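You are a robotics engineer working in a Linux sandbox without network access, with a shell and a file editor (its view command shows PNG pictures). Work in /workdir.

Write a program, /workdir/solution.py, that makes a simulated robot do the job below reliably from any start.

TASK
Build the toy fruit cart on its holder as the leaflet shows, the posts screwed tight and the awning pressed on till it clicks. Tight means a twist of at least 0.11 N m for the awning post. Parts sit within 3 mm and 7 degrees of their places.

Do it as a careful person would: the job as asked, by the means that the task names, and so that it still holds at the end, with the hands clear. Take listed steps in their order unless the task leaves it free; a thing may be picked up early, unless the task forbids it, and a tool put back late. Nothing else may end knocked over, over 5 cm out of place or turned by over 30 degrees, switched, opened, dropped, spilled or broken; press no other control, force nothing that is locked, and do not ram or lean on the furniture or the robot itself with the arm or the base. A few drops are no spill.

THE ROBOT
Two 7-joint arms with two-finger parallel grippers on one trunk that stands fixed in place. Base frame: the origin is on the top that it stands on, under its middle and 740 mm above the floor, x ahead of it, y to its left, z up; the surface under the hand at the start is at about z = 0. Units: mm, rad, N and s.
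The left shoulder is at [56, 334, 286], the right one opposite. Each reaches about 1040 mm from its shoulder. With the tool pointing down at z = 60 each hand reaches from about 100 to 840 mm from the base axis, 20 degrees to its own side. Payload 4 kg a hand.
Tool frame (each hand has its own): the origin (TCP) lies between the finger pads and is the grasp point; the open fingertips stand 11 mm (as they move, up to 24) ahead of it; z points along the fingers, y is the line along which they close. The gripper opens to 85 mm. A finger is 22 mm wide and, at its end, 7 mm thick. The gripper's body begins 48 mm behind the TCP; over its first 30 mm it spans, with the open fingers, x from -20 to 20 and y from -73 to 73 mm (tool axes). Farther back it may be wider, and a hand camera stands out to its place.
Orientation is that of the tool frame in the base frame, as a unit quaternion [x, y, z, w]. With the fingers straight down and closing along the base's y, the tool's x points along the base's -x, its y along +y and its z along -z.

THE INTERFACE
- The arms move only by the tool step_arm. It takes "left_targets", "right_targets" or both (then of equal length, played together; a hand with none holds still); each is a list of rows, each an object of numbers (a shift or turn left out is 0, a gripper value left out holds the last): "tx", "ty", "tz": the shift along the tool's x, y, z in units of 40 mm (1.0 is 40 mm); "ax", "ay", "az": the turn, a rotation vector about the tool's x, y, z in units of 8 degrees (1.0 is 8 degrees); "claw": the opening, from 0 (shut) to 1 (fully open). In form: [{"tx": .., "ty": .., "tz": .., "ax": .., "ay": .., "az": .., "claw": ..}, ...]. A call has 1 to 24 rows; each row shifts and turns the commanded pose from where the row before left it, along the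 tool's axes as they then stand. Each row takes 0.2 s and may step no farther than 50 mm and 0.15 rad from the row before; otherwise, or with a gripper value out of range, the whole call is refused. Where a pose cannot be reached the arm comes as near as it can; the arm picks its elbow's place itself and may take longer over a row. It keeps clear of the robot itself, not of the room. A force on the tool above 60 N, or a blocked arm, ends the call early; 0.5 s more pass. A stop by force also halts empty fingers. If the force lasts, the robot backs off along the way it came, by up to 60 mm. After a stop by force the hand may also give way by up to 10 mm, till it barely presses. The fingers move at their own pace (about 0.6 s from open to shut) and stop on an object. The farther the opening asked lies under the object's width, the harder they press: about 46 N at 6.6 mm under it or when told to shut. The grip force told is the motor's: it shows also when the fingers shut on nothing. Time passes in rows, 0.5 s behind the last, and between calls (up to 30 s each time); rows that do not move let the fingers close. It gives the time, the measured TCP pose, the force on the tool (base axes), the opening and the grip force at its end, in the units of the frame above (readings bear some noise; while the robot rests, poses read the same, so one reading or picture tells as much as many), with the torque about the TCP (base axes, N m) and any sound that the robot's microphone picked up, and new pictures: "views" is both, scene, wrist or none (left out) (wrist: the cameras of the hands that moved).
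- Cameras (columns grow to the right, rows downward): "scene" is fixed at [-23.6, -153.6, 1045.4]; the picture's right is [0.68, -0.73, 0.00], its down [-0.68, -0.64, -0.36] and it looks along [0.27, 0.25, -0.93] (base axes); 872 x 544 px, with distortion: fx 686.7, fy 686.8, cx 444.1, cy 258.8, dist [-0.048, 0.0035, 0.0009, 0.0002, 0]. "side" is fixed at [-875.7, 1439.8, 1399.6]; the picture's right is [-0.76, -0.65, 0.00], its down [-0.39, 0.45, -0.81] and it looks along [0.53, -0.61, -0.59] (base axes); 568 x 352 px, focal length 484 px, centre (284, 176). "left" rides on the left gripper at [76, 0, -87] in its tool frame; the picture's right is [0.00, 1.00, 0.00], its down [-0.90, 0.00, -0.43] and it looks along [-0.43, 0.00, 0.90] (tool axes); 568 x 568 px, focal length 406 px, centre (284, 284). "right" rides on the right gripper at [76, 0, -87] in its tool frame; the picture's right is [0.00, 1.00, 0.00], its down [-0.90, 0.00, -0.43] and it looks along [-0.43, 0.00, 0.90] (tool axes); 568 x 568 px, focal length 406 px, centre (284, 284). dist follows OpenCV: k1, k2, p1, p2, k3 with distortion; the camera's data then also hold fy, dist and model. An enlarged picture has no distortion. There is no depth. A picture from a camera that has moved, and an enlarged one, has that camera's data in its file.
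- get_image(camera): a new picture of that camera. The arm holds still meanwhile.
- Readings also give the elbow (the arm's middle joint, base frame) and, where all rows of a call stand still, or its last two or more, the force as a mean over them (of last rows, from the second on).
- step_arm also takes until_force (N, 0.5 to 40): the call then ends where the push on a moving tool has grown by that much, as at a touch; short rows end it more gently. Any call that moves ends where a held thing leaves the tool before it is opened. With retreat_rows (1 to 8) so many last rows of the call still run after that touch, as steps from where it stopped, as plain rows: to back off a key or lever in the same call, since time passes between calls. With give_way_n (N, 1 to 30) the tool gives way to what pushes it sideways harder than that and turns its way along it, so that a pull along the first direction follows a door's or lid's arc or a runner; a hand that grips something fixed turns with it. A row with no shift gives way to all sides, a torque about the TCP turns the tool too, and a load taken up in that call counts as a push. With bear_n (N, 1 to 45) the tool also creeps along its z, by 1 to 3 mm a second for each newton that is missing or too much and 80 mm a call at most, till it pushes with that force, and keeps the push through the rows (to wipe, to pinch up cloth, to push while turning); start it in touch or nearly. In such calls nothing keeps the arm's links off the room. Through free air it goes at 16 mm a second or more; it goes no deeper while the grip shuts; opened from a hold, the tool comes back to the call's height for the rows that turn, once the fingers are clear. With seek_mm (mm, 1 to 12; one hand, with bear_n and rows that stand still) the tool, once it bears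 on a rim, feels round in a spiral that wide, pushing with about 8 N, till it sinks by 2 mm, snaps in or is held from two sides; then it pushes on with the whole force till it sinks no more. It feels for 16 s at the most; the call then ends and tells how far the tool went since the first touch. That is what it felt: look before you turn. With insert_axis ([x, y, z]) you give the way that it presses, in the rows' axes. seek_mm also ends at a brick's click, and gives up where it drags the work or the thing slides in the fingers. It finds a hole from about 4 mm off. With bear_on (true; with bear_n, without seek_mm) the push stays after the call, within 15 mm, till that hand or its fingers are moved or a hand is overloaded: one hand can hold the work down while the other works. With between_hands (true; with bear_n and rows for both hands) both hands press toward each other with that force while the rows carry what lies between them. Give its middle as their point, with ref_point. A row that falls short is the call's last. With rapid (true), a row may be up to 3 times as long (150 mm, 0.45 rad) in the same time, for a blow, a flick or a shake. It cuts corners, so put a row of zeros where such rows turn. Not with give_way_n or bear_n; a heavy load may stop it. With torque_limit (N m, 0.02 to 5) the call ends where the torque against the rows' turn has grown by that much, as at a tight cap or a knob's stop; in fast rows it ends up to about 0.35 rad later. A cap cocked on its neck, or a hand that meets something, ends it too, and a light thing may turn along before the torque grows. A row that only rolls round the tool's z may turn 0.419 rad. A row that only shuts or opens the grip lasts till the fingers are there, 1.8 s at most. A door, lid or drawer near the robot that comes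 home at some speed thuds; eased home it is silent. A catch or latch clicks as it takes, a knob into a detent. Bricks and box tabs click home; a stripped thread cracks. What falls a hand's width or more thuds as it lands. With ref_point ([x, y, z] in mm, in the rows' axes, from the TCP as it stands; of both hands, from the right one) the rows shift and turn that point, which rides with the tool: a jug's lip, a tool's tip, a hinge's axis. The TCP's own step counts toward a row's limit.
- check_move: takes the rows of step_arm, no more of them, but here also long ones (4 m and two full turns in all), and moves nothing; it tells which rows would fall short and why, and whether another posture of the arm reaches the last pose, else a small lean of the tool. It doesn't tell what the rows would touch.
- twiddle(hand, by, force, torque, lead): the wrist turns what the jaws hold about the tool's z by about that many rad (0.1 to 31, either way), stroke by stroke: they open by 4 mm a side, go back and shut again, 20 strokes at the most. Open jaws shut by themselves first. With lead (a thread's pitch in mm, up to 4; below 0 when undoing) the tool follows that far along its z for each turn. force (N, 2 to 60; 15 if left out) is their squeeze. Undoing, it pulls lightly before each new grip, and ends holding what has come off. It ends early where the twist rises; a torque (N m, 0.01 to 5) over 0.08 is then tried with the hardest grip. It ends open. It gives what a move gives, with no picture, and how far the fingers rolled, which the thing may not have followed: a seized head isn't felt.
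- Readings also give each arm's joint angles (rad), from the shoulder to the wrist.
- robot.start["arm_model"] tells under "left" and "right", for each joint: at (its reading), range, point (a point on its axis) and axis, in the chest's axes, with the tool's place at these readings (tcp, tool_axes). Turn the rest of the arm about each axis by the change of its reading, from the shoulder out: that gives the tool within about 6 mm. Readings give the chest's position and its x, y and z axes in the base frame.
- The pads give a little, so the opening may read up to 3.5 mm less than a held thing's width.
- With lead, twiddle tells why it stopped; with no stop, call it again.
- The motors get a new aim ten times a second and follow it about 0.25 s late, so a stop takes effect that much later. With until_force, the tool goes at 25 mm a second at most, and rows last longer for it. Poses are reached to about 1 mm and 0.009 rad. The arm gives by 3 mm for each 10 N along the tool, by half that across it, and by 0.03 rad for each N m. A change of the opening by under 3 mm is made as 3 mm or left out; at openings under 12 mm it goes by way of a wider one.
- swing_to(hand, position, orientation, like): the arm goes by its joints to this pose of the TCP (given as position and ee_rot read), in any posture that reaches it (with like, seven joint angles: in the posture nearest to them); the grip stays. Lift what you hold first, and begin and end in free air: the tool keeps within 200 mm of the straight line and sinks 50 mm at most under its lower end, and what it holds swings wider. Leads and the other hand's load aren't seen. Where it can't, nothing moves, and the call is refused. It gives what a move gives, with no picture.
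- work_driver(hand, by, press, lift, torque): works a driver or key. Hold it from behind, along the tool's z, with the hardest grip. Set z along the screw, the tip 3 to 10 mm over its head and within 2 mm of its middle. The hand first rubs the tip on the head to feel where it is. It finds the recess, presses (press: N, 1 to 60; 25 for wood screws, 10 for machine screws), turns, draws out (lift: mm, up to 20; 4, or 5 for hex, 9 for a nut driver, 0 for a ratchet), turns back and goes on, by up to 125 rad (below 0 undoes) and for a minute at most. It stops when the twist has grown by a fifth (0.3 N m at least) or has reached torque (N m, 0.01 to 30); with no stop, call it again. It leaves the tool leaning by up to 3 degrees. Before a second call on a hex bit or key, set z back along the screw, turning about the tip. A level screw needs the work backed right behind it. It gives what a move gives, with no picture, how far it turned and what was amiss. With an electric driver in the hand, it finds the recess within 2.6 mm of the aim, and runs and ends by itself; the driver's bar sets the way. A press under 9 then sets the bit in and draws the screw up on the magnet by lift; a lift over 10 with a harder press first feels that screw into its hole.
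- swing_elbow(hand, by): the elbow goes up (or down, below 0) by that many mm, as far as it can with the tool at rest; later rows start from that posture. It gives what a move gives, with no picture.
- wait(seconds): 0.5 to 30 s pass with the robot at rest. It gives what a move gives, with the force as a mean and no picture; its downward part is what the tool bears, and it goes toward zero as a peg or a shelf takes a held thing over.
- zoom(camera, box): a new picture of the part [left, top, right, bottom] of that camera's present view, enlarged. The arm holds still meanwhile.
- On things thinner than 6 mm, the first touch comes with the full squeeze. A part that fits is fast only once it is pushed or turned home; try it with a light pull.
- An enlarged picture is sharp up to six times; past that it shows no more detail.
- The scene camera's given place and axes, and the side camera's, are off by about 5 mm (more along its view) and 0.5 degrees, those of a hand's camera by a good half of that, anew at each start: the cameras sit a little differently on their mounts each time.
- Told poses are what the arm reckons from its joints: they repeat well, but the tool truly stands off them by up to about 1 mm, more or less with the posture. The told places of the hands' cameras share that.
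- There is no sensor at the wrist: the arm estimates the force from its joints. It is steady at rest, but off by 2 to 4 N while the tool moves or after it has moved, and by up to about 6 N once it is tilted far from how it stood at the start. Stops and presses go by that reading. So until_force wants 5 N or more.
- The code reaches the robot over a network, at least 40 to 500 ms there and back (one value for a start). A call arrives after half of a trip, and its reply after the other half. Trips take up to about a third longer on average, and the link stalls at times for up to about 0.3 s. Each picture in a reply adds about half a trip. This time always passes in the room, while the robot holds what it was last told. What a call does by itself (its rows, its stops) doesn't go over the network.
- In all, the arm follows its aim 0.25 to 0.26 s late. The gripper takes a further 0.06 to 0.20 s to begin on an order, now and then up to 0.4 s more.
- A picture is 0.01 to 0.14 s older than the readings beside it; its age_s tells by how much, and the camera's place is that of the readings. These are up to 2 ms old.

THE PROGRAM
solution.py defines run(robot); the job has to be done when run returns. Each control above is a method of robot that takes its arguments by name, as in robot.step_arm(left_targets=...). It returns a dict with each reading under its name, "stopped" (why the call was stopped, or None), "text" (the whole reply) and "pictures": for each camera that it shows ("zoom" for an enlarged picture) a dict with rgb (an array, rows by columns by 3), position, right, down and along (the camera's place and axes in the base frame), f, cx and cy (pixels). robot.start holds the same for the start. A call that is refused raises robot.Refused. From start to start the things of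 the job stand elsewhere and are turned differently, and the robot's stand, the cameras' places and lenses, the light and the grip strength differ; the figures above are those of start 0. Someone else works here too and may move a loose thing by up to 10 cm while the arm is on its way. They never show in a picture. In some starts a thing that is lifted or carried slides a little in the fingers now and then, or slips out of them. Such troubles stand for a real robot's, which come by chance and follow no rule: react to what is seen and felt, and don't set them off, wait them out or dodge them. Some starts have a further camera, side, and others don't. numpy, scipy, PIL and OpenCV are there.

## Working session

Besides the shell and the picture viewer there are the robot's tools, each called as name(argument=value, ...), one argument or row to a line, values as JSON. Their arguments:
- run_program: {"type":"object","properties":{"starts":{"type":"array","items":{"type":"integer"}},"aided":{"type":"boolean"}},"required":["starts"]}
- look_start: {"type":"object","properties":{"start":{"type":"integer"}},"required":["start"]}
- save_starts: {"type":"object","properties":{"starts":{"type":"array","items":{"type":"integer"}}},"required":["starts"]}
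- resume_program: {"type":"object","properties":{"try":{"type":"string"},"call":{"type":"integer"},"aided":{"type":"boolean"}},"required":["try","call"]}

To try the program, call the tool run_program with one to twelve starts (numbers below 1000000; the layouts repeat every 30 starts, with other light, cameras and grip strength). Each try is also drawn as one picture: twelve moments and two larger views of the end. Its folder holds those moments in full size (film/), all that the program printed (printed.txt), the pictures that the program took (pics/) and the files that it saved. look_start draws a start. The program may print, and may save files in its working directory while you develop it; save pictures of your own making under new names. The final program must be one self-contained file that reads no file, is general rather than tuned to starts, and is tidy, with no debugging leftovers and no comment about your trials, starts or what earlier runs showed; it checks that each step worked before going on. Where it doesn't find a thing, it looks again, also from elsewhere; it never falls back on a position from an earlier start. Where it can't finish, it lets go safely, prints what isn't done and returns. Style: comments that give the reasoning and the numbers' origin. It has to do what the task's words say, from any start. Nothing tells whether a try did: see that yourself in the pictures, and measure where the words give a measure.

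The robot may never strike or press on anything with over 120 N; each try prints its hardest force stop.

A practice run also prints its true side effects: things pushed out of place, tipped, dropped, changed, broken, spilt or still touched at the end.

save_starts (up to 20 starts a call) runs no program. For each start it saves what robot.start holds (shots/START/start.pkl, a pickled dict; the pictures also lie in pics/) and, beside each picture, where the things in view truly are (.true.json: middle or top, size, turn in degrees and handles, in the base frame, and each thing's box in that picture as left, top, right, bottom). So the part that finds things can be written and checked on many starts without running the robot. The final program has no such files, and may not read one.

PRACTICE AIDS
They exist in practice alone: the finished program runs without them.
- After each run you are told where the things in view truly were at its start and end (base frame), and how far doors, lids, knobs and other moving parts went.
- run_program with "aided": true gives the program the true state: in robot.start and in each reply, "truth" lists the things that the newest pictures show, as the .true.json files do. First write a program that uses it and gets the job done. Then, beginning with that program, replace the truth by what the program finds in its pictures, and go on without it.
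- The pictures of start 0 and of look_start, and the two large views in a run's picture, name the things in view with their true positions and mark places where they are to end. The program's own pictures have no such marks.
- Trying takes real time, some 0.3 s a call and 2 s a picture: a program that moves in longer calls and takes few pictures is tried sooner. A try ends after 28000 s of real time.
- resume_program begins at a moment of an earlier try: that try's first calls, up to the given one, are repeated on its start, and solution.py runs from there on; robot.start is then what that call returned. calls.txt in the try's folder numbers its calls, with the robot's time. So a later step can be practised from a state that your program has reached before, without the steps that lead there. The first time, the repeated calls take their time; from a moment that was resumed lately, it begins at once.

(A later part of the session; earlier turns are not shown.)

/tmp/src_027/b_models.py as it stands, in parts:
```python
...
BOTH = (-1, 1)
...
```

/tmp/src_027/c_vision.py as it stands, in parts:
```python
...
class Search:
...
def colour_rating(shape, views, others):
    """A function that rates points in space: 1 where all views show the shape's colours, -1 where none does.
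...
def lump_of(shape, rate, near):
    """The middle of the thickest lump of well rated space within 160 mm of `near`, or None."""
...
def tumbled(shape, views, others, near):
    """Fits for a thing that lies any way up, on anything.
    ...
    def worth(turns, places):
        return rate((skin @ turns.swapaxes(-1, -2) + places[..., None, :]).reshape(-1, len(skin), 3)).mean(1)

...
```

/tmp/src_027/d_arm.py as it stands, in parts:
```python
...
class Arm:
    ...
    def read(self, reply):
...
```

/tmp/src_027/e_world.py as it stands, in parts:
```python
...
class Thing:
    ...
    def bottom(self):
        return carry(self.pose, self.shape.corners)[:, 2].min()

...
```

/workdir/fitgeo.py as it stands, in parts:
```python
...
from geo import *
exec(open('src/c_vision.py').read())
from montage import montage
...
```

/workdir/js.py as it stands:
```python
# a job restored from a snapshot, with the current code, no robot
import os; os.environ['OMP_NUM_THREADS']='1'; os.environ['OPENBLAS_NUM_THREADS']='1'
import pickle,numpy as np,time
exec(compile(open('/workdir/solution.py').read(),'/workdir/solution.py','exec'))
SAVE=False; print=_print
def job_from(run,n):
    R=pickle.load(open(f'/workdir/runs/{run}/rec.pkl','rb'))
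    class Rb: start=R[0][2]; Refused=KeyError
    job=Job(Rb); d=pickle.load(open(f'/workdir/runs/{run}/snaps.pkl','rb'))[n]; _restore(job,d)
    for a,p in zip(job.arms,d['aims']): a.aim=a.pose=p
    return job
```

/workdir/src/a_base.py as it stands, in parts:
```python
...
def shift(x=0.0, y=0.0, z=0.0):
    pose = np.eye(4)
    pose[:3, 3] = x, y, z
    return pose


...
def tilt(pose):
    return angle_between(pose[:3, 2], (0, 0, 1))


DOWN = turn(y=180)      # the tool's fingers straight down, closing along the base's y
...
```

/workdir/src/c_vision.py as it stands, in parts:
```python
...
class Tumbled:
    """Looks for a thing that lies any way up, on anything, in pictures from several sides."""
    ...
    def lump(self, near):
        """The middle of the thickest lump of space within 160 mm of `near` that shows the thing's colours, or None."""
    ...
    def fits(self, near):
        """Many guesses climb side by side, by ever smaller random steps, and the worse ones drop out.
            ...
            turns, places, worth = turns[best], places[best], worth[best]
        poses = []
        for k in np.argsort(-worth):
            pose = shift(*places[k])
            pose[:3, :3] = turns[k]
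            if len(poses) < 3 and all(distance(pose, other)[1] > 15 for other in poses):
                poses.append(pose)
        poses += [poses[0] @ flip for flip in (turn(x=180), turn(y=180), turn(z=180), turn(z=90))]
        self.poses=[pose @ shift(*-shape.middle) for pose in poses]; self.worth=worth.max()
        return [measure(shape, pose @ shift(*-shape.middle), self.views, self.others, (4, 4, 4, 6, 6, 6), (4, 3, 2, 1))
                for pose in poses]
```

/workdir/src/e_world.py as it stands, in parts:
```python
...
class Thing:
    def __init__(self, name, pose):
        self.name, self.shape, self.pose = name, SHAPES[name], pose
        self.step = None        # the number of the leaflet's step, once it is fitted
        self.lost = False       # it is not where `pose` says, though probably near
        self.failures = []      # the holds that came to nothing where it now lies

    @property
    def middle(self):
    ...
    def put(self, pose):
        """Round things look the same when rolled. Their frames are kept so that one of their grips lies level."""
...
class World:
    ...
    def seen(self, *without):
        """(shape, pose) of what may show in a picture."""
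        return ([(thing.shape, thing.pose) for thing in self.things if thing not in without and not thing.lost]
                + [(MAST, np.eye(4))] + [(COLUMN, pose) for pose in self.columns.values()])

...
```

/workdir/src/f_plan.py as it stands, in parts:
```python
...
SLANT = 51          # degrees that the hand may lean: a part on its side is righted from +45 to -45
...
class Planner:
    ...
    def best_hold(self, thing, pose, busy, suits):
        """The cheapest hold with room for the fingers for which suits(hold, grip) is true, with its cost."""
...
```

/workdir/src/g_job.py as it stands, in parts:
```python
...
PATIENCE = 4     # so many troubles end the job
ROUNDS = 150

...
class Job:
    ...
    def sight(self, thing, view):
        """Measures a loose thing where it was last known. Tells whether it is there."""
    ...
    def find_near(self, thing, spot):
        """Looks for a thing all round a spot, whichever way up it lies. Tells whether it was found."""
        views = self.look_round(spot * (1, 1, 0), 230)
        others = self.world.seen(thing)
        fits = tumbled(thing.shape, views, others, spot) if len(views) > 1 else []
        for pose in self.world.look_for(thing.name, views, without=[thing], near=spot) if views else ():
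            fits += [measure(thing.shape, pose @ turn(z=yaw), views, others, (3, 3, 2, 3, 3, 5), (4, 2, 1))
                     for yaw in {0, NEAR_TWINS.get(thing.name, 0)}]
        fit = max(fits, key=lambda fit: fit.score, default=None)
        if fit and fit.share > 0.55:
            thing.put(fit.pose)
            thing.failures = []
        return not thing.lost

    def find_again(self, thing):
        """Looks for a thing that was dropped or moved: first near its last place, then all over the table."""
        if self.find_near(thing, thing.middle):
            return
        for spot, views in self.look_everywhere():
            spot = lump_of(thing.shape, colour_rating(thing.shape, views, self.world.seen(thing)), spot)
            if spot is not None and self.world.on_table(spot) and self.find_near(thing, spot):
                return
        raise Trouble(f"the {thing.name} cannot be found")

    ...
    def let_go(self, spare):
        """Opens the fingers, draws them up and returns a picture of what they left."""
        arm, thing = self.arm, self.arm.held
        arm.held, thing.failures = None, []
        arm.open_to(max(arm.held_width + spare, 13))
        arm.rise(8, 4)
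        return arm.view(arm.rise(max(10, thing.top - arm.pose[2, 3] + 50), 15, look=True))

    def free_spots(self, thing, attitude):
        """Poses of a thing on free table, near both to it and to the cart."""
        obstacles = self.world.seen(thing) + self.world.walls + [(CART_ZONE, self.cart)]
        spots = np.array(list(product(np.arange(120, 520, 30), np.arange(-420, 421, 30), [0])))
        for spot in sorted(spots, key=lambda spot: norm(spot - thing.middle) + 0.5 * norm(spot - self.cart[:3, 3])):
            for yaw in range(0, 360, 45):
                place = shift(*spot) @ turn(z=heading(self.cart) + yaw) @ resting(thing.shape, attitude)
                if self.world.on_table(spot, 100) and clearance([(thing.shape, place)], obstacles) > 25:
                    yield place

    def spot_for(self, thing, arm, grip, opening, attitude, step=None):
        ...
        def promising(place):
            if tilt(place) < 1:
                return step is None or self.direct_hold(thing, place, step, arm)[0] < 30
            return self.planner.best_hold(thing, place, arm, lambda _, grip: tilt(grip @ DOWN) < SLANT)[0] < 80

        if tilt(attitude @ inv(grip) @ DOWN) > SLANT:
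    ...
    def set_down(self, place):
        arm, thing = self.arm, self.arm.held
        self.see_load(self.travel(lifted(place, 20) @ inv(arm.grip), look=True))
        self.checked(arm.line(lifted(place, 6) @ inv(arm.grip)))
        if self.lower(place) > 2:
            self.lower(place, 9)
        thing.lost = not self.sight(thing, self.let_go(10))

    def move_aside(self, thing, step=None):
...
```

```bash
cd /workdir && cat src/f_plan.py; cat zdev.py; cat build.py; cat st.sh lg.sh; cat tt.py
```

```text
# ---------------------------------------------------------------- the leaflet's steps

class Step(NamedTuple):
    name: str
    place: np.ndarray   # in the cart's frame, which is that of the chassis
    entry: float        # how far above its place the part first meets the cart
    guides: tuple       # the parts that it goes into, and is aimed by
    aside: float        # how far to the side the part has to be held for these to show


ON_HOLDER = shift(z=16)
STEPS = [Step("chassis", np.eye(4), 10, ("holder",), 65),
         Step("wheels", shift(-50, 0, 14), 10, ("chassis",), 0),
         Step("wheels", shift(50, 0, 14), 10, ("chassis",), 0),
         Step("handle", shift(-80, 0, 4.5), 36.5, ("chassis",), 35),
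         Step("deck", shift(z=21), 20, ("chassis",), 70),
         Step("post", shift(-80, 0, 26), 15, ("chassis", "deck"), 35),
         Step("post", shift(80, 0, 26), 15, ("chassis", "deck"), 35),
         Step("purple", shift(-44, 0, 26), 5, ("deck",), 55),
         Step("orange", shift(0, 0, 26), 5, ("deck",), 55),
         Step("green", shift(44, 0, 26), 5, ("deck",), 55),
         Step("awning", shift(z=111), 10, ("post",), 90),
         Step("sign", shift(z=132), 14, ("awning",), 30)]

FASTENED = ("post", "awning")       # these are turned or pressed home, along the tool's own axis
LIDS = ("deck", "awning")           # these shut the earlier parts in

# Turns about the upright that leave a part as it is, where these are not 0 and 180 degrees.
SYMMETRY = {"chassis": (0,), "handle": (0,), "post": range(0, 360, 30)}

# The room that the finished cart takes up, down to the table.
CART_ZONE = Shape(Solid(block((-75, 75), 41, (-15, 60))), Solid(block((-158, 122), 29, (-15, 60))))


@lru_cache(maxsize=None)
def guide_shape(names):
    """These parts of the cart as one shape in the cart's frame."""
    members = [(SHAPES[step.name], step.place) for step in STEPS if step.name in names]
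    return joined(members or [(SHAPES["holder"], inv(ON_HOLDER))])


# ---------------------------------------------------------------- ways to hold the parts

class Grip(NamedTuple):
    centre: tuple       # between the faces that the pads press on, in the part's frame
    depth: float        # how far the fingertips reach beyond that
    yaw: float          # at 0 the fingers close along the part's y
    width: float
    cost: float = 0.0
    steady: bool = True     # enough to fit the part with; else it serves only to move it


# The fingertips stay above the wheels that flank the deck.
PUNNET_GRIPS = [Grip((0, 0, 12.5), 0, 0, 44), Grip((0, 0, 12.5), 2.5, 90, 40, 10, False)]

# A wheel set is best held by one wheel, as its rest flanks the sleeve. The sign is held by its
# ends, so that it faces the camera.
GRIPS = {"chassis": [Grip((x, 0, 12), 5, 0, 58, abs(x)) for x in (0, -12, 12, -30, 30)],
         "wheels": [Grip((0, s * 36, 0), -9.5, 0, 10.2) for s in BOTH] + [Grip((0, 0, 0), 6.5, 90, 12, 10)]
         + [Grip((0, s * 36, 0), 9, 90, 50, 30) for s in BOTH],
         "handle": [Grip((x, 0, 5.6), 2.6, 0, 11, abs(x + 35)) for x in (-35, -27)]
         + [Grip((-64, 0, 5.6), 2.6, 0, 44, 25, False), Grip((0, 0, 7.4), 4.4, 0, 21.8, 35, False)],
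         "deck": [Grip((x, 0, 2.1), 0.9, 0, 58, abs(x)) for x in (0, -10, 10, -25, 25, -45, 45)]
         + [Grip((x, 0, 2.1), 0.9, 0, 58, 75, False) for x in (-75, 75)],
         "post": [Grip((0, 0, 84), 12, yaw, 16) for yaw in range(0, 180, 30)]
         + [Grip((0, 0, z), depth, 0, 16, 15, False) for z in (60, 35) for depth in (12, 4)],
         "purple": PUNNET_GRIPS, "orange": PUNNET_GRIPS, "green": PUNNET_GRIPS,
         "awning": [Grip((x, 0, 27.6), 4.6, 0, 19.8, abs(x)) for x in (0, -18, 18)],
         "sign": [Grip((0, 0, 25), 7, 90, 57.6)]}

# Besides upright, the ways in which a part that fell over can be laid on the table.
ON_A_SIDE = [turn(x=90), turn(x=-90), turn(y=90), turn(y=-90)]
LYING = {"post": [turn(y=-90)], "sign": ON_A_SIDE[:2], "wheels": ON_A_SIDE[:2],
         "purple": ON_A_SIDE, "orange": ON_A_SIDE, "green": ON_A_SIDE}

SLANT = 51          # degrees that the hand may lean: a part on its side is righted from +45 to -45
RELEASE = 4.0       # mm that the fingers open to let go: the cart leaves little room


class Hold(NamedTuple):
    """One way to take a thing."""
    arm: Arm
    grip: Grip
    flip: float         # 0 or 180: on which side the camera is
    lean: float         # about the fingers' closing line
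    pitch: float        # the same, by as much as the part has fallen over
    opening: float

    def tool(self, pose):
        """The tool's pose for a thing at this pose.

        A leaning pad (22 wide) is raised so that its corner goes no lower on the thing, nor into the table."""
        grip = self.grip
        tips = (pose @ shift(*grip.centre) @ turn(z=grip.yaw) @ turn(y=self.pitch)
                @ shift(z=11 * abs(math.sin(math.radians(self.lean))) - grip.depth)
                @ turn(z=self.flip) @ DOWN @ turn(y=self.lean))
        lowest = tips[2, 3] - 11 * abs(tips[2, 0]) - (grip.width / 2 + 7) * abs(tips[2, 1])
        return lifted(tips, max(0.0, 0.8 - lowest)) @ shift(z=-tip_reach(grip.width))

    def look_height(self, thing, pose):
        """How far above the grasp the fingertips are 25 mm over the thing."""
        tips = carry(self.tool(pose), (0, 0, tip_reach(self.grip.width)))[2]
        return carry(pose, thing.shape.corners)[:, 2].max() + 25 - tips


class Planner:
    """Chooses holds and paths that keep the hand clear of all that the world knows of."""

    def __init__(self, world, arms):
        self.world, self.arms = world, arms

    def room(self, arm, tool, opening, obstacles, heights):
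        """The hand's least clearance at these heights above the tool's pose."""
        least = 12.0
        for height in heights:
            pose, fingers = lifted(tool, height), finger_shape(round(opening))
            if not arm.reaches(pose) or bottom(HAND_BODY, pose) < 10 or bottom(fingers, pose) < -0.5:
                return -np.inf
            least = clearance([(fingers, pose), (HAND_BODY, pose)], obstacles, least)
            if least < 0:
                break
        return least

    def holds(self, thing, pose, busy):
        """All holds in reach with their costs, the cheapest first: upright, and by the arm that is out already."""
        options = []
        for arm, grip, flip, lean in product(self.arms, GRIPS[thing.name], (0, 180), range(-48, 49, 8)):
            up = (pose @ turn(z=grip.yaw))[2]
            pitch = math.degrees(math.atan2(up[0], up[2]))
            hold = Hold(arm, grip, flip, lean, pitch if abs(pitch) > 30 else 0, 0)
            tool = hold.tool(pose)
            slant = tilt(tool @ DOWN)
            angles = arm.posture(tool) if slant < SLANT and abs(tool[2, 1]) < 0.5 else None
            if angles is not None:
                cost = grip.cost + 0.6 * (abs(lean) + slant) + 40 * max(0.0, 1.0 - angles[3]) + 8 * (arm is not busy)
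                cost += 10 * sum((old.grip == grip) + (old[:3] == hold[:3]) for old in thing.failures)
                options += [(cost + extra, hold._replace(opening=max(grip.width + spare, 14)))
                            for spare, extra in ((14, 0), (8, 8))]
        return sorted(options, key=lambda option: option[0])

    def room_to_take(self, thing, pose, hold):
        tool, top = hold.tool(pose), hold.look_height(thing, pose)
        own = self.room(hold.arm, tool, hold.opening, [(thing.shape, pose)], (0, top / 4))
        if own < 0:
            return own
        return self.room(hold.arm, tool, hold.opening, self.world.obstacles(hold.arm, thing), (0, top / 2, top))

    def goal_for(self, thing, hold, grip, step, cart):
        """The turn of the part on its place with which it can be fitted as it sits in the tool, or None."""
        if tilt(grip @ DOWN) > (12 if thing.name in FASTENED else SLANT):
            return None
        obstacles, best = self.world.obstacles(hold.arm, thing), (np.inf, None)
        for yaw in SYMMETRY.get(thing.name, (0, 180)):
            pose = cart @ step.place @ turn(z=yaw) @ inv(grip)
            # The camera looks towards the tool's -x: the middle of the cart should lie that way.
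            cost = (inv(pose) @ cart)[0, 3] + 0.05 * abs(hold.arm.polar(pose)[5] - 180)
            heights = 0, step.entry, step.entry + 45
            if cost < best[0] and self.room(hold.arm, pose, hold.grip.width + RELEASE, obstacles, heights) > -1:
                best = cost, turn(z=yaw)
        return best[1]

    def best_hold(self, thing, pose, busy, suits):
        """The cheapest hold with room for the fingers for which suits(hold, grip) is true, with its cost."""
        best = np.inf, None
        for cost, hold in self.holds(thing, pose, busy):
            if cost >= best[0]:
                break
            room = self.room_to_take(thing, pose, hold)
            cost += 5 * max(0.0, 7 - room)
            if room > 1 and cost < best[0] and suits(hold, inv(hold.tool(pose)) @ pose):
                best = cost, hold
        return best

    def route(self, arm, goal, opening):
        """Poses that lead up, round the arm's base and down to the goal with room to spare, or None."""
        obstacles = self.world.obstacles(arm)

        def room(pose):
            return clearance(arm.parts(pose, opening), obstacles, 20)

        def lowest(pose):
            return min(bottom(*part) for part in arm.parts(pose, opening))

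        def porch(pose):
            """A pose near this one with free air above it: the mast and the arms' bases overhang the table."""
            need = min(5, room(pose) - 2)
            for reach, bearing in [(0, 0)] + list(product((20, 45, 80), range(0, 360, 45))):
                out = shift(*carry(turn(z=bearing), (reach, 0, 0.4 * reach))) @ pose
                if (arm.reaches(out) and all(room(arm.raised(out, z)) > 12 for z in np.arange(out[2, 3] + 30, 400, 40))
                        and all(room(step) > need for step in arm.arc(pose, out))):
                    return out
            return pose

        def cruise(start, end):
            # A load goes as low as it can, where a slip does least harm. An empty hand goes over the height of a post.
            floor = 0 if distance(start, end)[0] < 100 else 40 if arm.held else 130
            least = max(pose[2, 3] + floor - lowest(pose) for pose in (start, end))
            usual = least if arm.held and floor else max(least, start[2, 3], end[2, 3])
            levels = sorted(np.r_[np.arange(usual, least, -30), np.arange(usual, 440, 15)], key=lambda z: abs(z - usual))
            ends = room(start) - 2, room(end) - 2
            for margin, z in product((15, 6), levels):
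                corners = [start, arm.raised(start, z), arm.raised(end, z), end]
                legs = [arm.arc(a, b) for a, b in zip(corners, corners[1:])]
                needs = min(margin, ends[0]), margin, min(margin, ends[1])
                if (arm.reaches(*legs[1]) and room(corners[1]) > margin
                        and all(room(pose) > need for leg, need in zip(legs, needs) for pose in leg)):
                    return corners
            return None

        corners = cruise(arm.aim, goal) or cruise(porch(arm.aim), porch(goal))
        if not corners:
            return None
        # The arm lags behind its aim; a row at rest keeps it from cutting the corner.
        corners = [arm.aim, *corners, goal]
        return [pose for a, b in zip(corners, corners[1:]) if max(distance(a, b)) > 0.5
                for pose in arm.arc(a, b) + [b]] or [goal]
# ======== development harness
import pickle as _pk, time as _time, traceback as _tb, os as _os
np.set_printoptions(precision=2, suppress=True, linewidth=200)
_LOG=[]; _REC=[]; _TR=[]
def log(*a):
    _LOG.append(' '.join(str(x) for x in a))
    if SAVE:
        with open('log.txt','a') as f: f.write(_LOG[-1]+'\n')
def _fmt(T): return f"[{T[0,3]:.1f} {T[1,3]:.1f} {T[2,3]:.1f} y{heading(T):.1f} t{angle_between(T[:3,2],(0,0,np.sign(T[2,2]) or 1)):.1f}]"
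class _Robot:
    def __init__(s,robot,replay=None):
        s.r=robot; s.replay=list(replay[1:]) if replay else []; s.start=replay[0][2] if replay else robot.start; s.Refused=robot.Refused
        _REC.append(('start',{},{**s.start,'pictures':{}})); s.t=_time.process_time()
    def __getattr__(s,name):
        def call(**k):
            cpu=_time.process_time()-s.t
            if s.replay:
                n,_,r=s.replay.pop(0)
                if n!=name: raise RuntimeError(f'replay mismatch at {len(_REC)}: {n} vs {name}')
            elif _ARMED and name=='step_arm' and len(rows:=k.get('left_targets') or k.get('right_targets'))>=6:
                _ARMED.clear(); j=int(_RNG.integers(1,len(rows)-2)); rows=[dict(x) for x in rows[:j+2]]; w=_JOB[0].arm.held_width
                rows[j]['claw']=min(1.0,(w+14)/85); rows+=[{'claw':0.0}]
                r=dict(s.r.step_arm(**{_JOB[0].arm.name+'_targets':rows},views='none')); r['stopped']='INJECTED: the held thing left the tool'
            else: r=getattr(s.r,name)(**k)
            _REC.append((name,k,{**r,'pictures':{c:{a:b for a,b in p.items() if a!='rgb'} for c,p in (r.get('pictures') or {}).items()}}))
            h='left' if 'left_targets' in k else 'right' if 'right_targets' in k else k.get('hand') or k.get('camera')
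            o={a:b for a,b in k.items() if not a.endswith('targets') and a not in('hand','position','orientation','like') and b!='none'}
            txt=f"#{len(_REC)-1} {name} {h} n{len(k.get(str(h)+'_targets',[]))} {o or ''}"
            if f'{h}_position' in r:
                T=shift(*r[h+'_position']); T[:3,:3]=Rotation.from_quat(r[h+'_ee_rot']).as_matrix()
                extra=[l for l in r['text'].split('\n') if l.strip() and not l.startswith(('left_','right_','chest','clock','truth','head pan','left joints','right joints'))]
                txt+=f" t={r['clock']:.0f} {_fmt(T@inv(DOWN))} w{r[h+'_gripper_width']} F{np.array(r[h+'_contact_force'])} M{np.array(r[h+'_ft_torque'])} {(r['stopped'] or '').split(';')[0].replace('the force on the tool changed by as much as was asked','TOUCH')} {' | '.join(e for e in extra if not r['stopped'] or r['stopped'][:40] not in e)[:400]}"
            log(txt+(f' cpu{cpu:.0f}' if cpu>1.5 else ''))
            s.t=_time.process_time()
            return r
        return call
_measure=measure; _FITS=[]
def measure(shape,pose,views,others,sigma,reaches,axes=None):
    f=_measure(shape,pose,views,others,sigma,reaches,axes)
    import sys
    who=sys._getframe(1).f_code.co_name
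    if who not in('look_for','calibrate') and not(who=='<listcomp>' and sys._getframe(2).f_code.co_name=='calibrate'):
        n=[k for k,v in SHAPES.items() if v is shape]; A=shift(*carry(pose,shape.middle)) if axes is None else axes
        log(f"   {who} {n[0] if n else 'guide'} {_fmt(f.pose)} d{untwist(inv(A)@f.pose@inv(pose)@A)} share {f.share:.2f} score {f.score:.2f} fit{len(_FITS)}")
        _FITS.append(None if SAVE else (shape,f.pose,views,others) if KEEP is None or len(_FITS) in KEEP else None)
    return f
def _wrap(cls,name):
    f=getattr(cls,name)
    def g(self,*a,**k):
        d=[x.name+(_fmt(x.pose) if isinstance(x,Thing) else '') if hasattr(x,'name') else f'{x.arm.name} lean{x.lean} pitch{x.pitch:.0f} flip{x.flip} {x.grip[:4]} o{x.opening}' if isinstance(x,Hold) else x if isinstance(x,int) else '' for x in a]
        log(f"== {name}",*d)
        try: return f(self,*a,**k)
        except Trouble as e:
            if not getattr(e,'told',0): log('!! TROUBLE',e); e.told=1
            if 'cannot be found' in str(e): raise RuntimeError('dev stop')
            if e.told==1:
                e.told=2; _TR.append(str(e))
                if _TR[-3:]==[str(e)]*3 and 'slipped' not in str(e): raise RuntimeError('dev stop, thrice the same')
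            raise
    setattr(cls,name,g)
_stock=World.take_stock
def _take_stock(self,views):
    m=_stock(self,views); log('stock',self.low,self.high,' '.join(t.name+_fmt(t.pose) for t in self.things),'missing',m); return m
World.take_stock=_take_stock
_run=run; _print=print
def print(*a): log('PRINT',*a); (not QUIET) and _print(*a)
QUIET=True; KEEP=None; REPLAY=None; SAVE=True; SNAP=None; _SNAPS={}
def _snap(job):
    w=job.world
    return dict(clock=max(r[2].get('clock',0) for r in _REC[-3:]),things=[(t.name,t.pose.copy(),{k:v for k,v in t.__dict__.items() if k not in('name','pose','shape','failures')}) for t in w.things],low=w.low,high=w.high,cart=job.cart.copy(),arm=job.arm and job.arm.name,corr=[a.correction for a in job.arms],aims=[a.aim for a in job.arms])
def _restore(job,d):
    w=job.world
    for n,p,e in d['things']: t=Thing(n,p); t.__dict__.update(e); w.things.append(t)
    w.fence(d['low'],d['high']); job.cart=d['cart']
    for a,c in zip(job.arms,d['corr']):
        a.correction=c
        if a.name==d['arm']: job.arm=a
_fit=Job.fit
def _fit2(self,step,*a):
    _SNAPS[len(_REC)-1+(SNAP[1] if SNAP else 0)]=dict(_snap(self),step=step); return _fit(self,step,*a)
Job.fit=_fit2
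DROP=(); SEED=0; _ARMED=[]; _DONE=set(); _JOB=[]; _RNG=None
_aim=Job.aim
def _aim2(self,step,hold):
    global _RNG
    n=[i for i,x in enumerate(STEPS) if x is step][0]
    if _RNG is None: _RNG=np.random.default_rng(SEED+int(abs(self.cart[0,3])*1000)%1000)
    if n in DROP and n not in _DONE: _DONE.add(n); _ARMED.append(1); _JOB[:]=[self]
    return _aim(self,step,hold)
Job.aim=_aim2
#EXPERIMENT
for _n in ('take','move_aside','set_down','aim','insert','screw','press','fit','find_again','find_near','wriggle','calibrate','put_down_x','inspect','stand_back'):
    if hasattr(Job,_n): _wrap(Job,_n)
def run(robot):
    replay=None
    if REPLAY:
        import sys; sys.path.insert(0,'/workdir'); import recs; replay=recs.rec(*REPLAY)
    global SNAP
    st=replay[0][2] if replay else robot.start
    if st['clock']>0 and not SNAP:
        import glob
        best=(1e9,None)
        for p in sorted(glob.glob('/workdir/runs/*/snaps.pkl'))[::-1]:
            if p<'/workdir/runs/026': break
            for n,d in _pk.load(open(p,'rb')).items():
                e=sum(norm(a[:3,3]-st[h+'_position']) for a,h in zip(d['aims'],('left','right')))+(abs(d['clock']-st['clock'])/30 if 'clock' in d else 0.3)
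                if e<best[0]: best=(e,(p.split('/')[-2],n))
        SNAP=best[1]; log('SNAP',best)
    try:
        if SNAP:
            d=_pk.load(open(f'/workdir/runs/{SNAP[0]}/snaps.pkl','rb'))[SNAP[1]]
            pass
            job=Job(_Robot(robot,replay)); _restore(job,d)
            job.work(); job.stand_back()
        else: _run(_Robot(robot,replay))
    except Exception as e:
        log(repr(e) if isinstance(e,Trouble) else _tb.format_exc()); _print('EXC',repr(e))
    finally:
        if SAVE:
            open('log.txt','w').write('\n'.join(_LOG)+'\n'); _pk.dump(_REC,open('rec.pkl','wb')); _pk.dump(_SNAPS,open('snaps.pkl','wb'))
import sys,glob
src='\n\n\n'.join(open(p).read().strip('\n') for p in sorted(glob.glob('/workdir/src/*.py')))+'\n'
if sys.argv[1:]!=['final']:
    src+='\n\n'+open('/workdir/zdev.py').read().replace('#EXPERIMENT','\n'.join(open(a).read() if a.endswith('.py') else a for a in sys.argv[1:]))
open('/workdir/solution.py','w').write(src)
#!/bin/bash
# short status of runs: st.sh 026
for d in runs/$1_*; do echo "--- $d calls $(grep -c '^#' $d/log.txt) $(grep -o '== move_aside [a-z]*' $d/log.txt | cut -c15- | tr '\n' ' ')"
awk '/^#/{n=$1} /^== insert/{k=$3;c=0;f=1;next} /^#/&&f&&/until_force/{c++} /^==|sits_right/{if(f&&c>2)print "   pecks",k,c;f=0} /TROUBLE|PRINT (Sto|The)|Traceback|Error|^== find_again|heard/{if(/heard/){h=$0;sub(/.*heard/,"heard",h);b=$0;sub(/.*bear_n.: /,"",b);print "  ",n,h,(/bear_n/?b+0:"")}else print "  ",n,substr($0,1,110)}' $d/log.txt | head -${2:-14}; done
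#!/bin/bash
# lg.sh run from-call [to-call]
awk -v a="$2" -v b="${3:-99999}" '/^#/{n=substr($1,2)+0} n>=a && n<=b' runs/$1/log.txt | sed 's/step_arm //; s/{.views.: .wrist.}/V/; s/stopped in row/row/; s/until_force/uf/; s/ (left hand)//; s/ (right hand)//' | if [ -z "$M" ]; then sed 's/ M\[[^]]*\]//'; else cat; fi | cut -c1-${W:-170}
from tc import *
def agree(sh,a,b):
    A,B=carry(a,sh.skin),carry(b,sh.skin); return np.percentile(cKDTree(B).query(A)[0],95)
sel=[n for n in CASES if not sys.argv[1:] or any(a in n for a in sys.argv[1:])]
if os.environ.get('H'): sel=sel[int(os.environ['H'])::2]
for n in sel:
    name,V,o,near,found=case(n); sh=SHAPES[name]; t=time.time()
    T=Tumbled(sh,V,o); t1=time.time()-t; fits=T.fits(near); t2=time.time()-t
    if not fits: print(n,name,len(V),'NO LUMP',found is not None); continue
    k=max(range(len(fits)),key=lambda k:fits[k].score); f=fits[k]
    ref=''
    if found is not None:
        g=measure(sh,found,V,o,(2,2,2,2,2,2),(2,1)); ref=f"ref {g.share:.2f} {g.score:.2f} t{tilt(found):.0f} rate {T.rate(found[None,:3,:3],carry(found,sh.middle)[None])[0]:.2f} raw {agree(sh,T.poses[0],found):.1f} diff {agree(sh,f.pose,found):.1f}"
    print(n,name,len(V),f"k{k} worth {T.worth:.2f} {f.share:.2f} {f.score:.2f} t{tilt(f.pose):.0f} {carry(f.pose,sh.middle).round()} |",ref,f"{t1:.0f} {t2:.0f}s",flush=True)
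```

```bash
cd /workdir && python3 - <<'E'
import re
p='src/g_job.py'; s=open(p).read()
s=s.replace("""        fits = tumbled(thing.shape, views, others, spot) if len(views) > 1 else []
""","""        fits = Tumbled(thing.shape, views, others).fits(spot) if len(views) > 1 else []
""")
s=s.replace("""        fit = max(fits, key=lambda fit: fit.score, default=None)
        if fit and fit.share > 0.55:
            thing.put(fit.pose)
            thing.failures = []
""","""        # A flat part's outline also fits upside down, but then it would be sunk in the table.
        fit = max((fit for fit in fits if bottom(thing.shape, fit.pose) > -2.5), key=lambda fit: fit.score, default=None)
        if fit and fit.share > 0.55:
            thing.put(fit.pose)
            thing.failures = []
""")
s=s.replace("""            spot = lump_of(thing.shape, colour_rating(thing.shape, views, self.world.seen(thing)), spot)
""","""            spot = Tumbled(thing.shape, views, self.world.seen(thing)).lump(spot)
""")
s=s.replace("""            return self.planner.best_hold(thing, place, arm, lambda _, grip: tilt(grip @ DOWN) < SLANT)[0] < 80
""","""            return self.planner.best_hold(thing, place, arm, lambda _, grip: tilt(grip @ DOWN) < SLANT - 4)[0] < 80
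""")
s=s.replace("""        for spot in sorted(spots, key=lambda spot: norm(spot - thing.middle) + 0.5 * norm(spot - self.cart[:3, 3])):
""","""        spots = [spot for spot in spots if all(norm(spot - old) > 50 for old in thing.laid_at)]
        for spot in sorted(spots, key=lambda spot: norm(spot - thing.middle) + 0.5 * norm(spot - self.cart[:3, 3])):
""")
s=s.replace("""        thing.lost = not self.sight(thing, self.let_go(10))
""","""        thing.laid_at.append(thing.middle * (1, 1, 0))
        thing.lost = not self.sight(thing, self.let_go(10))
""")
s=s.replace("ROUNDS = 150","ROUNDS = 80")
open(p,'w').write(s)
p='src/e_world.py'; s=open(p).read()
s=s.replace("""        self.failures = []      # the holds that came to nothing where it now lies
""","""        self.failures = []      # the holds that came to nothing where it now lies
        self.laid_at = []       # where it was put down before; if it has to move on, that spot was no good
""")
open(p,'w').write(s)
p='src/f_plan.py'; s=open(p).read()
s=s.replace("(0, 180), range(-48, 49, 8)):","(0, 180), LEANS):")
s=s.replace("""RELEASE = 4.0 ""","""LEANS = [s * lean for lean in (8, 16, 24, 32, 40, 45, 49) for s in BOTH] + [0]
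RELEASE = 4.0 """)
open(p,'w').write(s)
p='src/c_vision.py'; s=open(p).read()
s=s.replace("""        self.poses=[pose @ shift(*-shape.middle) for pose in poses]; self.worth=worth.max()
""","")
open(p,'w').write(s)
E
sed -i 's/ raw {agree(sh,T.poses\[0\],found):.1f}//; s/ worth {T.worth:.2f}//; s/k=max(range(len(fits)),key=lambda k:fits\[k\].score)/k=max(range(len(fits)),key=lambda k:fits[k].score*(bottom(sh,fits[k].pose)>-2.5))/; s/t{tilt(f.pose):.0f} {carry/t{tilt(f.pose):.0f} b{bottom(sh,f.pose):.1f} {carry/' tt.py
cat tc.py | head -30; cat d2.py | head -40; (H=0 python3 tt.py > /tmp/h0.txt 2>&1 & H=1 python3 tt.py > /tmp/h1.txt 2>&1; wait); sort /tmp/h0.txt /tmp/h1.txt | cut -c1-150 | head -50
```

```text
from dev import *
from functools import lru_cache
def _mk(d): return SHAPES[d] if isinstance(d,str) else Shape(*[Solid(*s) for s in d[:-1]],spacing=d[-1])
def case(n):
    d=pickle.load(open(f'/workdir/cases/{n}.pkl','rb')); V=[]
    for rgb,f,ce,cam,table,m in d['views']:
        w=View(dict(rgb=rgb,f=f,cx=ce[0],cy=ce[1]),cam,[(_mk(s),q) for s,q in m]); w.rgb=rgb.astype(np.float32); w.table=table; V.append(w)
    return d['name'],V,[(_mk(s),q) for s,q in d['others']],d['near'],d['found']
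CASES=sorted(os.path.basename(p)[:-4] for p in glob.glob('/workdir/cases/*.pkl'))
if __name__=='__main__':
    ims=[]
    for n in sys.argv[1:]:
        name,V,o,near,found=case(n)
        for v in V:
            im=bgr(v.rgb)
            if found is not None: draw(im,SHAPES[name],found,v,o)
            ims.append(im)
    montage(ims,'v/a.png',3,0.75,[n for n in sys.argv[1:] for _ in range(3)])
exec(open('js.py').read())
def plan(job,th,step):
    class Stop(Exception): pass
    def take(t,h): print('  take',h.arm.name,h.grip[:4],h.flip,h.lean,round(h.pitch),h.opening,_fmt(h.tool(t.pose))); job._h=h; return True
    def sd(place): print('  down',_fmt(place),round(tilt(place))); th.put(place)
    job.take=take; job.lift=lambda:None; job.set_down=sd
    for i in range(4):
        t=time.time(); c,h=job.direct_hold(th,th.pose,step,job.arm)
        if h: print('  direct',round(c),h.arm.name,h.grip[:4],h.lean); return
        try: job.move_aside(th,step)
        except Trouble as e: print('  ',e); return
        finally: print('   ',round(time.time()-t,1),'s')
if __name__=='__main__':
  for run,n in (('027_start0',174),('027_start8',197)):
    job=job_from(run,n)
    th=[t for t in job.world.named('post') if not t.on_cart][0]; print(_fmt(th.pose)); plan(job,th,STEPS[6])
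  for name,n,att in (('sign',302,turn(x=90)),('green',231,turn(x=90)),('green',231,turn(y=90)),('green',231,turn(x=180)),('wheels',70,turn(x=90)),('sign',302,turn())):
    job=job_from('027_start3',n); th=[t for t in job.world.named(name) if not t.on_cart][0]
    th.put(shift(330,-270)@turn(z=25)@resting(th.shape,att)); print(name,_fmt(th.pose)); plan(job,th,STEPS[job.steps_to_do()[0]])
026_start0_42 chassis 3 k3 0.87 0.29 t0 b-0.0 [255. 370.  20.] | ref 0.87 0.29 t0 rate 0.76 diff 0.0 1 4s
026_start6_104 handle 3 k1 0.80 0.40 t20 b24.0 [348.  43.  46.] |  1 3s
026_start6_112 handle 3 k1 0.81 0.40 t20 b24.5 [348.  43.  47.] |  1 3s
026_start6_120 handle 3 k2 0.81 0.44 t20 b24.5 [348.  44.  47.] |  0 2s
026_start6_142 handle 3 k1 0.79 0.44 t20 b23.5 [347.  44.  46.] |  0 2s
026_start6_150 handle 3 k0 0.81 0.43 t20 b23.6 [347.  44.  46.] |  0 2s
026_start6_165 handle 3 k1 0.80 0.46 t20 b23.7 [347.  44.  46.] |  0 2s
026_start6_173 handle 3 k1 0.80 0.45 t20 b23.7 [347.  44.  46.] |  0 2s
026_start6_181 handle 3 k1 0.80 0.45 t20 b24.2 [347.  44.  46.] |  0 2s
026_start6_202 handle 3 k2 0.80 0.42 t20 b24.3 [348.  43.  46.] | ref 0.80 0.41 t21 rate 0.61 diff 2.7 0 2s
026_start6_331 green 3 k1 0.84 0.44 t0 b-0.1 [ 535. -172.   15.] | ref 0.84 0.44 t0 rate 0.45 diff 0.1 1 2s
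026_start6_352 purple 3 k0 0.67 0.37 t0 b42.4 [346. -25.  58.] |  1 3s
026_start6_360 purple 3 k6 0.64 0.37 t0 b42.2 [346. -25.  57.] |  1 3s
026_start6_368 purple 3 k6 0.66 0.38 t0 b42.4 [346. -25.  58.] |  0 3s
026_start6_389 purple 3 k4 0.38 0.10 t158 b-1.4 [451. 200.  18.] |  0 2s
026_start6_397 purple 3 k5 0.21 0.08 t147 b-1.9 [449. 208.  18.] |  0 2s
027_start0_138 post 3 k2 0.88 0.42 t60 b0.7 [400.  67.  37.] | ref 0.85 0.38 t60 rate 0.79 diff 2.7 1 3s
027_start0_170 post 3 k1 0.97 0.60 t92 b0.6 [423.  84.  10.] | ref 0.96 0.59 t92 rate 0.72 diff 2.1 1 2s
027_start0_174 post 3 k6 0.97 0.53 t92 b-0.3 [424.  85.   9.] | ref 0.96 0.54 t92 rate 0.72 diff 1.5 0 2s
027_start0_73 wheels 3 k0 0.74 0.35 t111 b0.4 [105. 156.  25.] | ref 0.73 0.35 t0 rate 0.68 diff 2.1 1 3s
027_start8_145 post 3 k1 0.98 0.37 t0 b0.6 [ 431. -196.   55.] | ref 0.99 0.37 t0 rate 0.72 diff 2.1 0 2s
027_start8_160 post 3 k0 0.78 0.35 t71 b0.4 [359. -29.  28.] | ref 0.79 0.35 t71 rate 0.78 diff 1.9 0 2s
027_start8_193 post 3 k1 0.94 0.47 t92 b0.9 [363. -39.  10.] | ref 0.92 0.47 t92 rate 0.76 diff 1.5 0 2s
027_start8_197 post 3 k6 0.94 0.46 t92 b0.5 [363. -39.  10.] | ref 0.92 0.45 t92 rate 0.74 diff 2.1 0 2s
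029_start8_72 purple 3 k0 0.74 0.35 t1 b0.3 [380. -74.  16.] | ref 0.74 0.35 t1 rate 0.41 diff 0.0 0 2s
032_start2_102 wheels 3 k2 0.75 0.36 t60 b-0.5 [216.  27.  24.] | ref 0.74 0.36 t0 rate 0.74 diff 1.6 0 3s
032_start2_132 wheels 3 k2 0.65 0.29 t104 b0.5 [386. -23.  36.] | ref 0.66 0.29 t17 rate 0.64 diff 2.1 1 3s
032_start2_161 handle 3 k1 0.88 0.42 t1 b0.5 [242.  37.   8.] | ref 0.87 0.42 t0 rate 0.60 diff 0.1 0 2s
032_start2_199 deck 3 k3 0.93 0.35 t0 b0.9 [447.  13.   5.] | ref 0.92 0.35 t0 rate 0.80 diff 2.5 1 3s
032_start2_229 post 3 k2 0.91 0.61 t121 b0.3 [301. 143.  31.] | ref 0.90 0.61 t121 rate 0.69 diff 1.7 0 2s
032_start2_59 chassis 3 k0 0.91 0.32 t2 b0.1 [259. 152.  24.] | ref 0.91 0.32 t2 rate 0.87 diff 0.1 0 3s
032_start2_91 wheels 3 k1 0.73 0.37 t36 b0.1 [207.  50.  25.] | ref 0.73 0.36 t0 rate 0.69 diff 2.0 0 2s
032_start7_122 wheels 3 k1 0.72 0.31 t7 b0.7 [471. 247.  26.] | ref 0.72 0.30 t0 rate 0.65 diff 2.2 0 2s
032_start7_132 wheels 3 k1 0.72 0.30 t129 b0.2 [435. 205.  25.] | ref 0.71 0.29 t0 rate 0.63 diff 2.1 0 2s
032_start7_163 handle 3 k2 0.84 0.38 t1 b-0.2 [195. 228.   8.] | ref 0.83 0.38 t1 rate 0.65 diff 0.1 0 2s
032_start7_213 deck 3 k3 0.97 0.33 t0 b0.7 [452. -54.   5.] | ref 0.96 0.33 t0 rate 0.86 diff 0.0 1 3s
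032_start7_243 post 3 k1 0.94 0.52 t92 b0.5 [ 414. -215.   10.] | ref 0.94 0.52 t92 rate 0.73 diff 2.0 0 2s
032_start7_295 post 3 k1 0.98 0.28 t0 b0.3 [ 420. -210.   55.] | ref 0.98 0.26 t0 rate 0.66 diff 2.0 0 2s
032_start7_335 purple 3 k1 0.70 0.26 t92 b-0.5 [262. -12.  20.] | ref 0.72 0.29 t90 rate 0.39 diff 1.7 0 2s
032_start7_371 orange 3 k1 0.78 0.29 t1 b-0.2 [140. -30.  15.] | ref 0.77 0.29 t1 rate 0.54 diff 1.5 1 3s
032_start7_381 orange 3 k3 0.66 0.29 t0 b0.1 [226.  16.  15.] | ref 0.66 0.29 t1 rate 0.45 diff 0.1 1 3s
032_start7_417 green 3 k1 0.83 0.39 t0 b0.6 [256. -36.  16.] | ref 0.83 0.39 t0 rate 0.55 diff 0.1 1 3s
032_start7_453 awning 3 k1 0.93 0.41 t0 b-0.5 [ 544. -135.   17.] | ref 0.93 0.41 t0 rate 0.80 diff 0.0 1 4s
032_start7_485 sign 3 k0 0.91 0.36 t86 b0.1 [463. 257.   7.] | ref 0.90 0.36 t86 rate 0.35 diff 1.5 1 2s
032_start7_58 chassis 3 k3 0.80 0.29 t0 b-0.6 [281.  67.  20.] | ref 0.80 0.28 t0 rate 0.88 diff 0.0 0 2s
032_start7_99 wheels 3 k2 0.70 0.29 t97 b0.8 [456. 257.  26.] | ref 0.70 0.29 t0 rate 0.58 diff 2.1 0 2s
```

```bash
cd /workdir && sed -i 's/^PATIENCE = 4 .*/PATIENCE = 8     # so many troubles end the job/' src/g_job.py && python3 d2.py 2>&1 | head -60 && python3 build.py
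```

```text
[470.7 111.8 10.8 y-149.9 t88.3]
  take right ((0, 0, 35), 12, 0, 16) 0 0 92 30 [440.5 94.3 24.8 y-149.9 t0.0]
  down [450.1 35.6 10.8 y-89.9 t90.0] 90
    8.0 s
  take left ((0, 0, 84), 12, 0, 16) 180 40 90 30 [449.9 135.0 26.2 y-89.9 t40.0]
  down [450.0 90.0 0.0 y-89.9 t0.0] 0
    7.8 s
  direct 0 right ((0, 0, 84), 12, 0, 16) 0
[402.0 -77.0 12.3 y135.8 t87.7]
  take right ((0, 0, 35), 12, 0, 16) 0 24 92 30 [383.9 -59.4 27.2 y135.8 t24.0]
  down [390.2 -5.6 10.8 y89.8 t90.0] 90
    21.5 s
  take left ((0, 0, 84), 12, 0, 16) 180 40 90 30 [389.8 -105.0 26.2 y89.8 t40.0]
  down [390.0 -60.0 0.0 y179.8 t0.0] 0
    7.2 s
  direct 0 right ((0, 0, 84), 12, 0, 16) 0
sign [321.3 -251.4 2.5 y25.0 t90.0]
  take right ((0, 0, 25), 7, 90, 57.6) 0 -40 90 71.6 [337.2 -285.4 22.8 y-65.0 t40.0]
  down [360.0 -270.0 0.0 y-134.5 t0.0] 0
    0.6 s
  direct 0 right ((0, 0, 25), 7, 90, 57.6) 0
green [323.7 -256.4 22.4 y25.0 t90.0]
  take right ((0, 0, 12.5), 2.5, 90, 40) 0 -40 90 54 [335.0 -280.8 44.1 y-65.0 t40.0]
  down [360.0 -270.0 0.0 y-134.7 t0.0] 0
    1.3 s
  direct 7 left ((0, 0, 12.5), 0, 0, 44) 0
green [316.4 -276.3 20.4 y25.0 t90.0]
  take right ((0, 0, 12.5), 0, 0, 44) 180 -40 -90 58 [340.5 -265.1 44.2 y25.0 t40.0]
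  down [360.0 -270.0 0.0 y135.3 t0.0] 0
    0.8 s
  direct 7 left ((0, 0, 12.5), 0, 0, 44) 0
green [330.0 -270.0 30.0 y25.0 t0.0]
  take right ((0, 0, 12.5), 0, 0, 44) 0 -40 180 58 [342.7 -264.1 41.3 y25.0 t40.0]
  down [400.7 -280.5 20.4 y-44.7 t90.0] 90
    3.9 s
  take right ((0, 0, 12.5), 0, 0, 44) 0 -48 90 58 [380.2 -260.3 43.2 y135.3 t48.0]
  down [390.0 -270.0 0.0 y-89.7 t0.0] 0
    0.9 s
  direct 8 right ((0, 0, 12.5), 0, 0, 44) 0
wheels [330.0 -270.0 41.3 y25.0 t90.0]
  take right ((0, 36, 0), 9, 90, 50) 180 40 90 64 [335.7 -282.2 91.4 y115.0 t40.0]
  down [300.0 -270.0 24.9 y45.0 t0.0] 0
    1.0 s
  direct 0 left ((0, 36, 0), -9.5, 0, 10.2) 0
sign [330.0 -270.0 0.0 y25.0 t0.0]
  direct 0 right ((0, 0, 25), 7, 90, 57.6) 0
```

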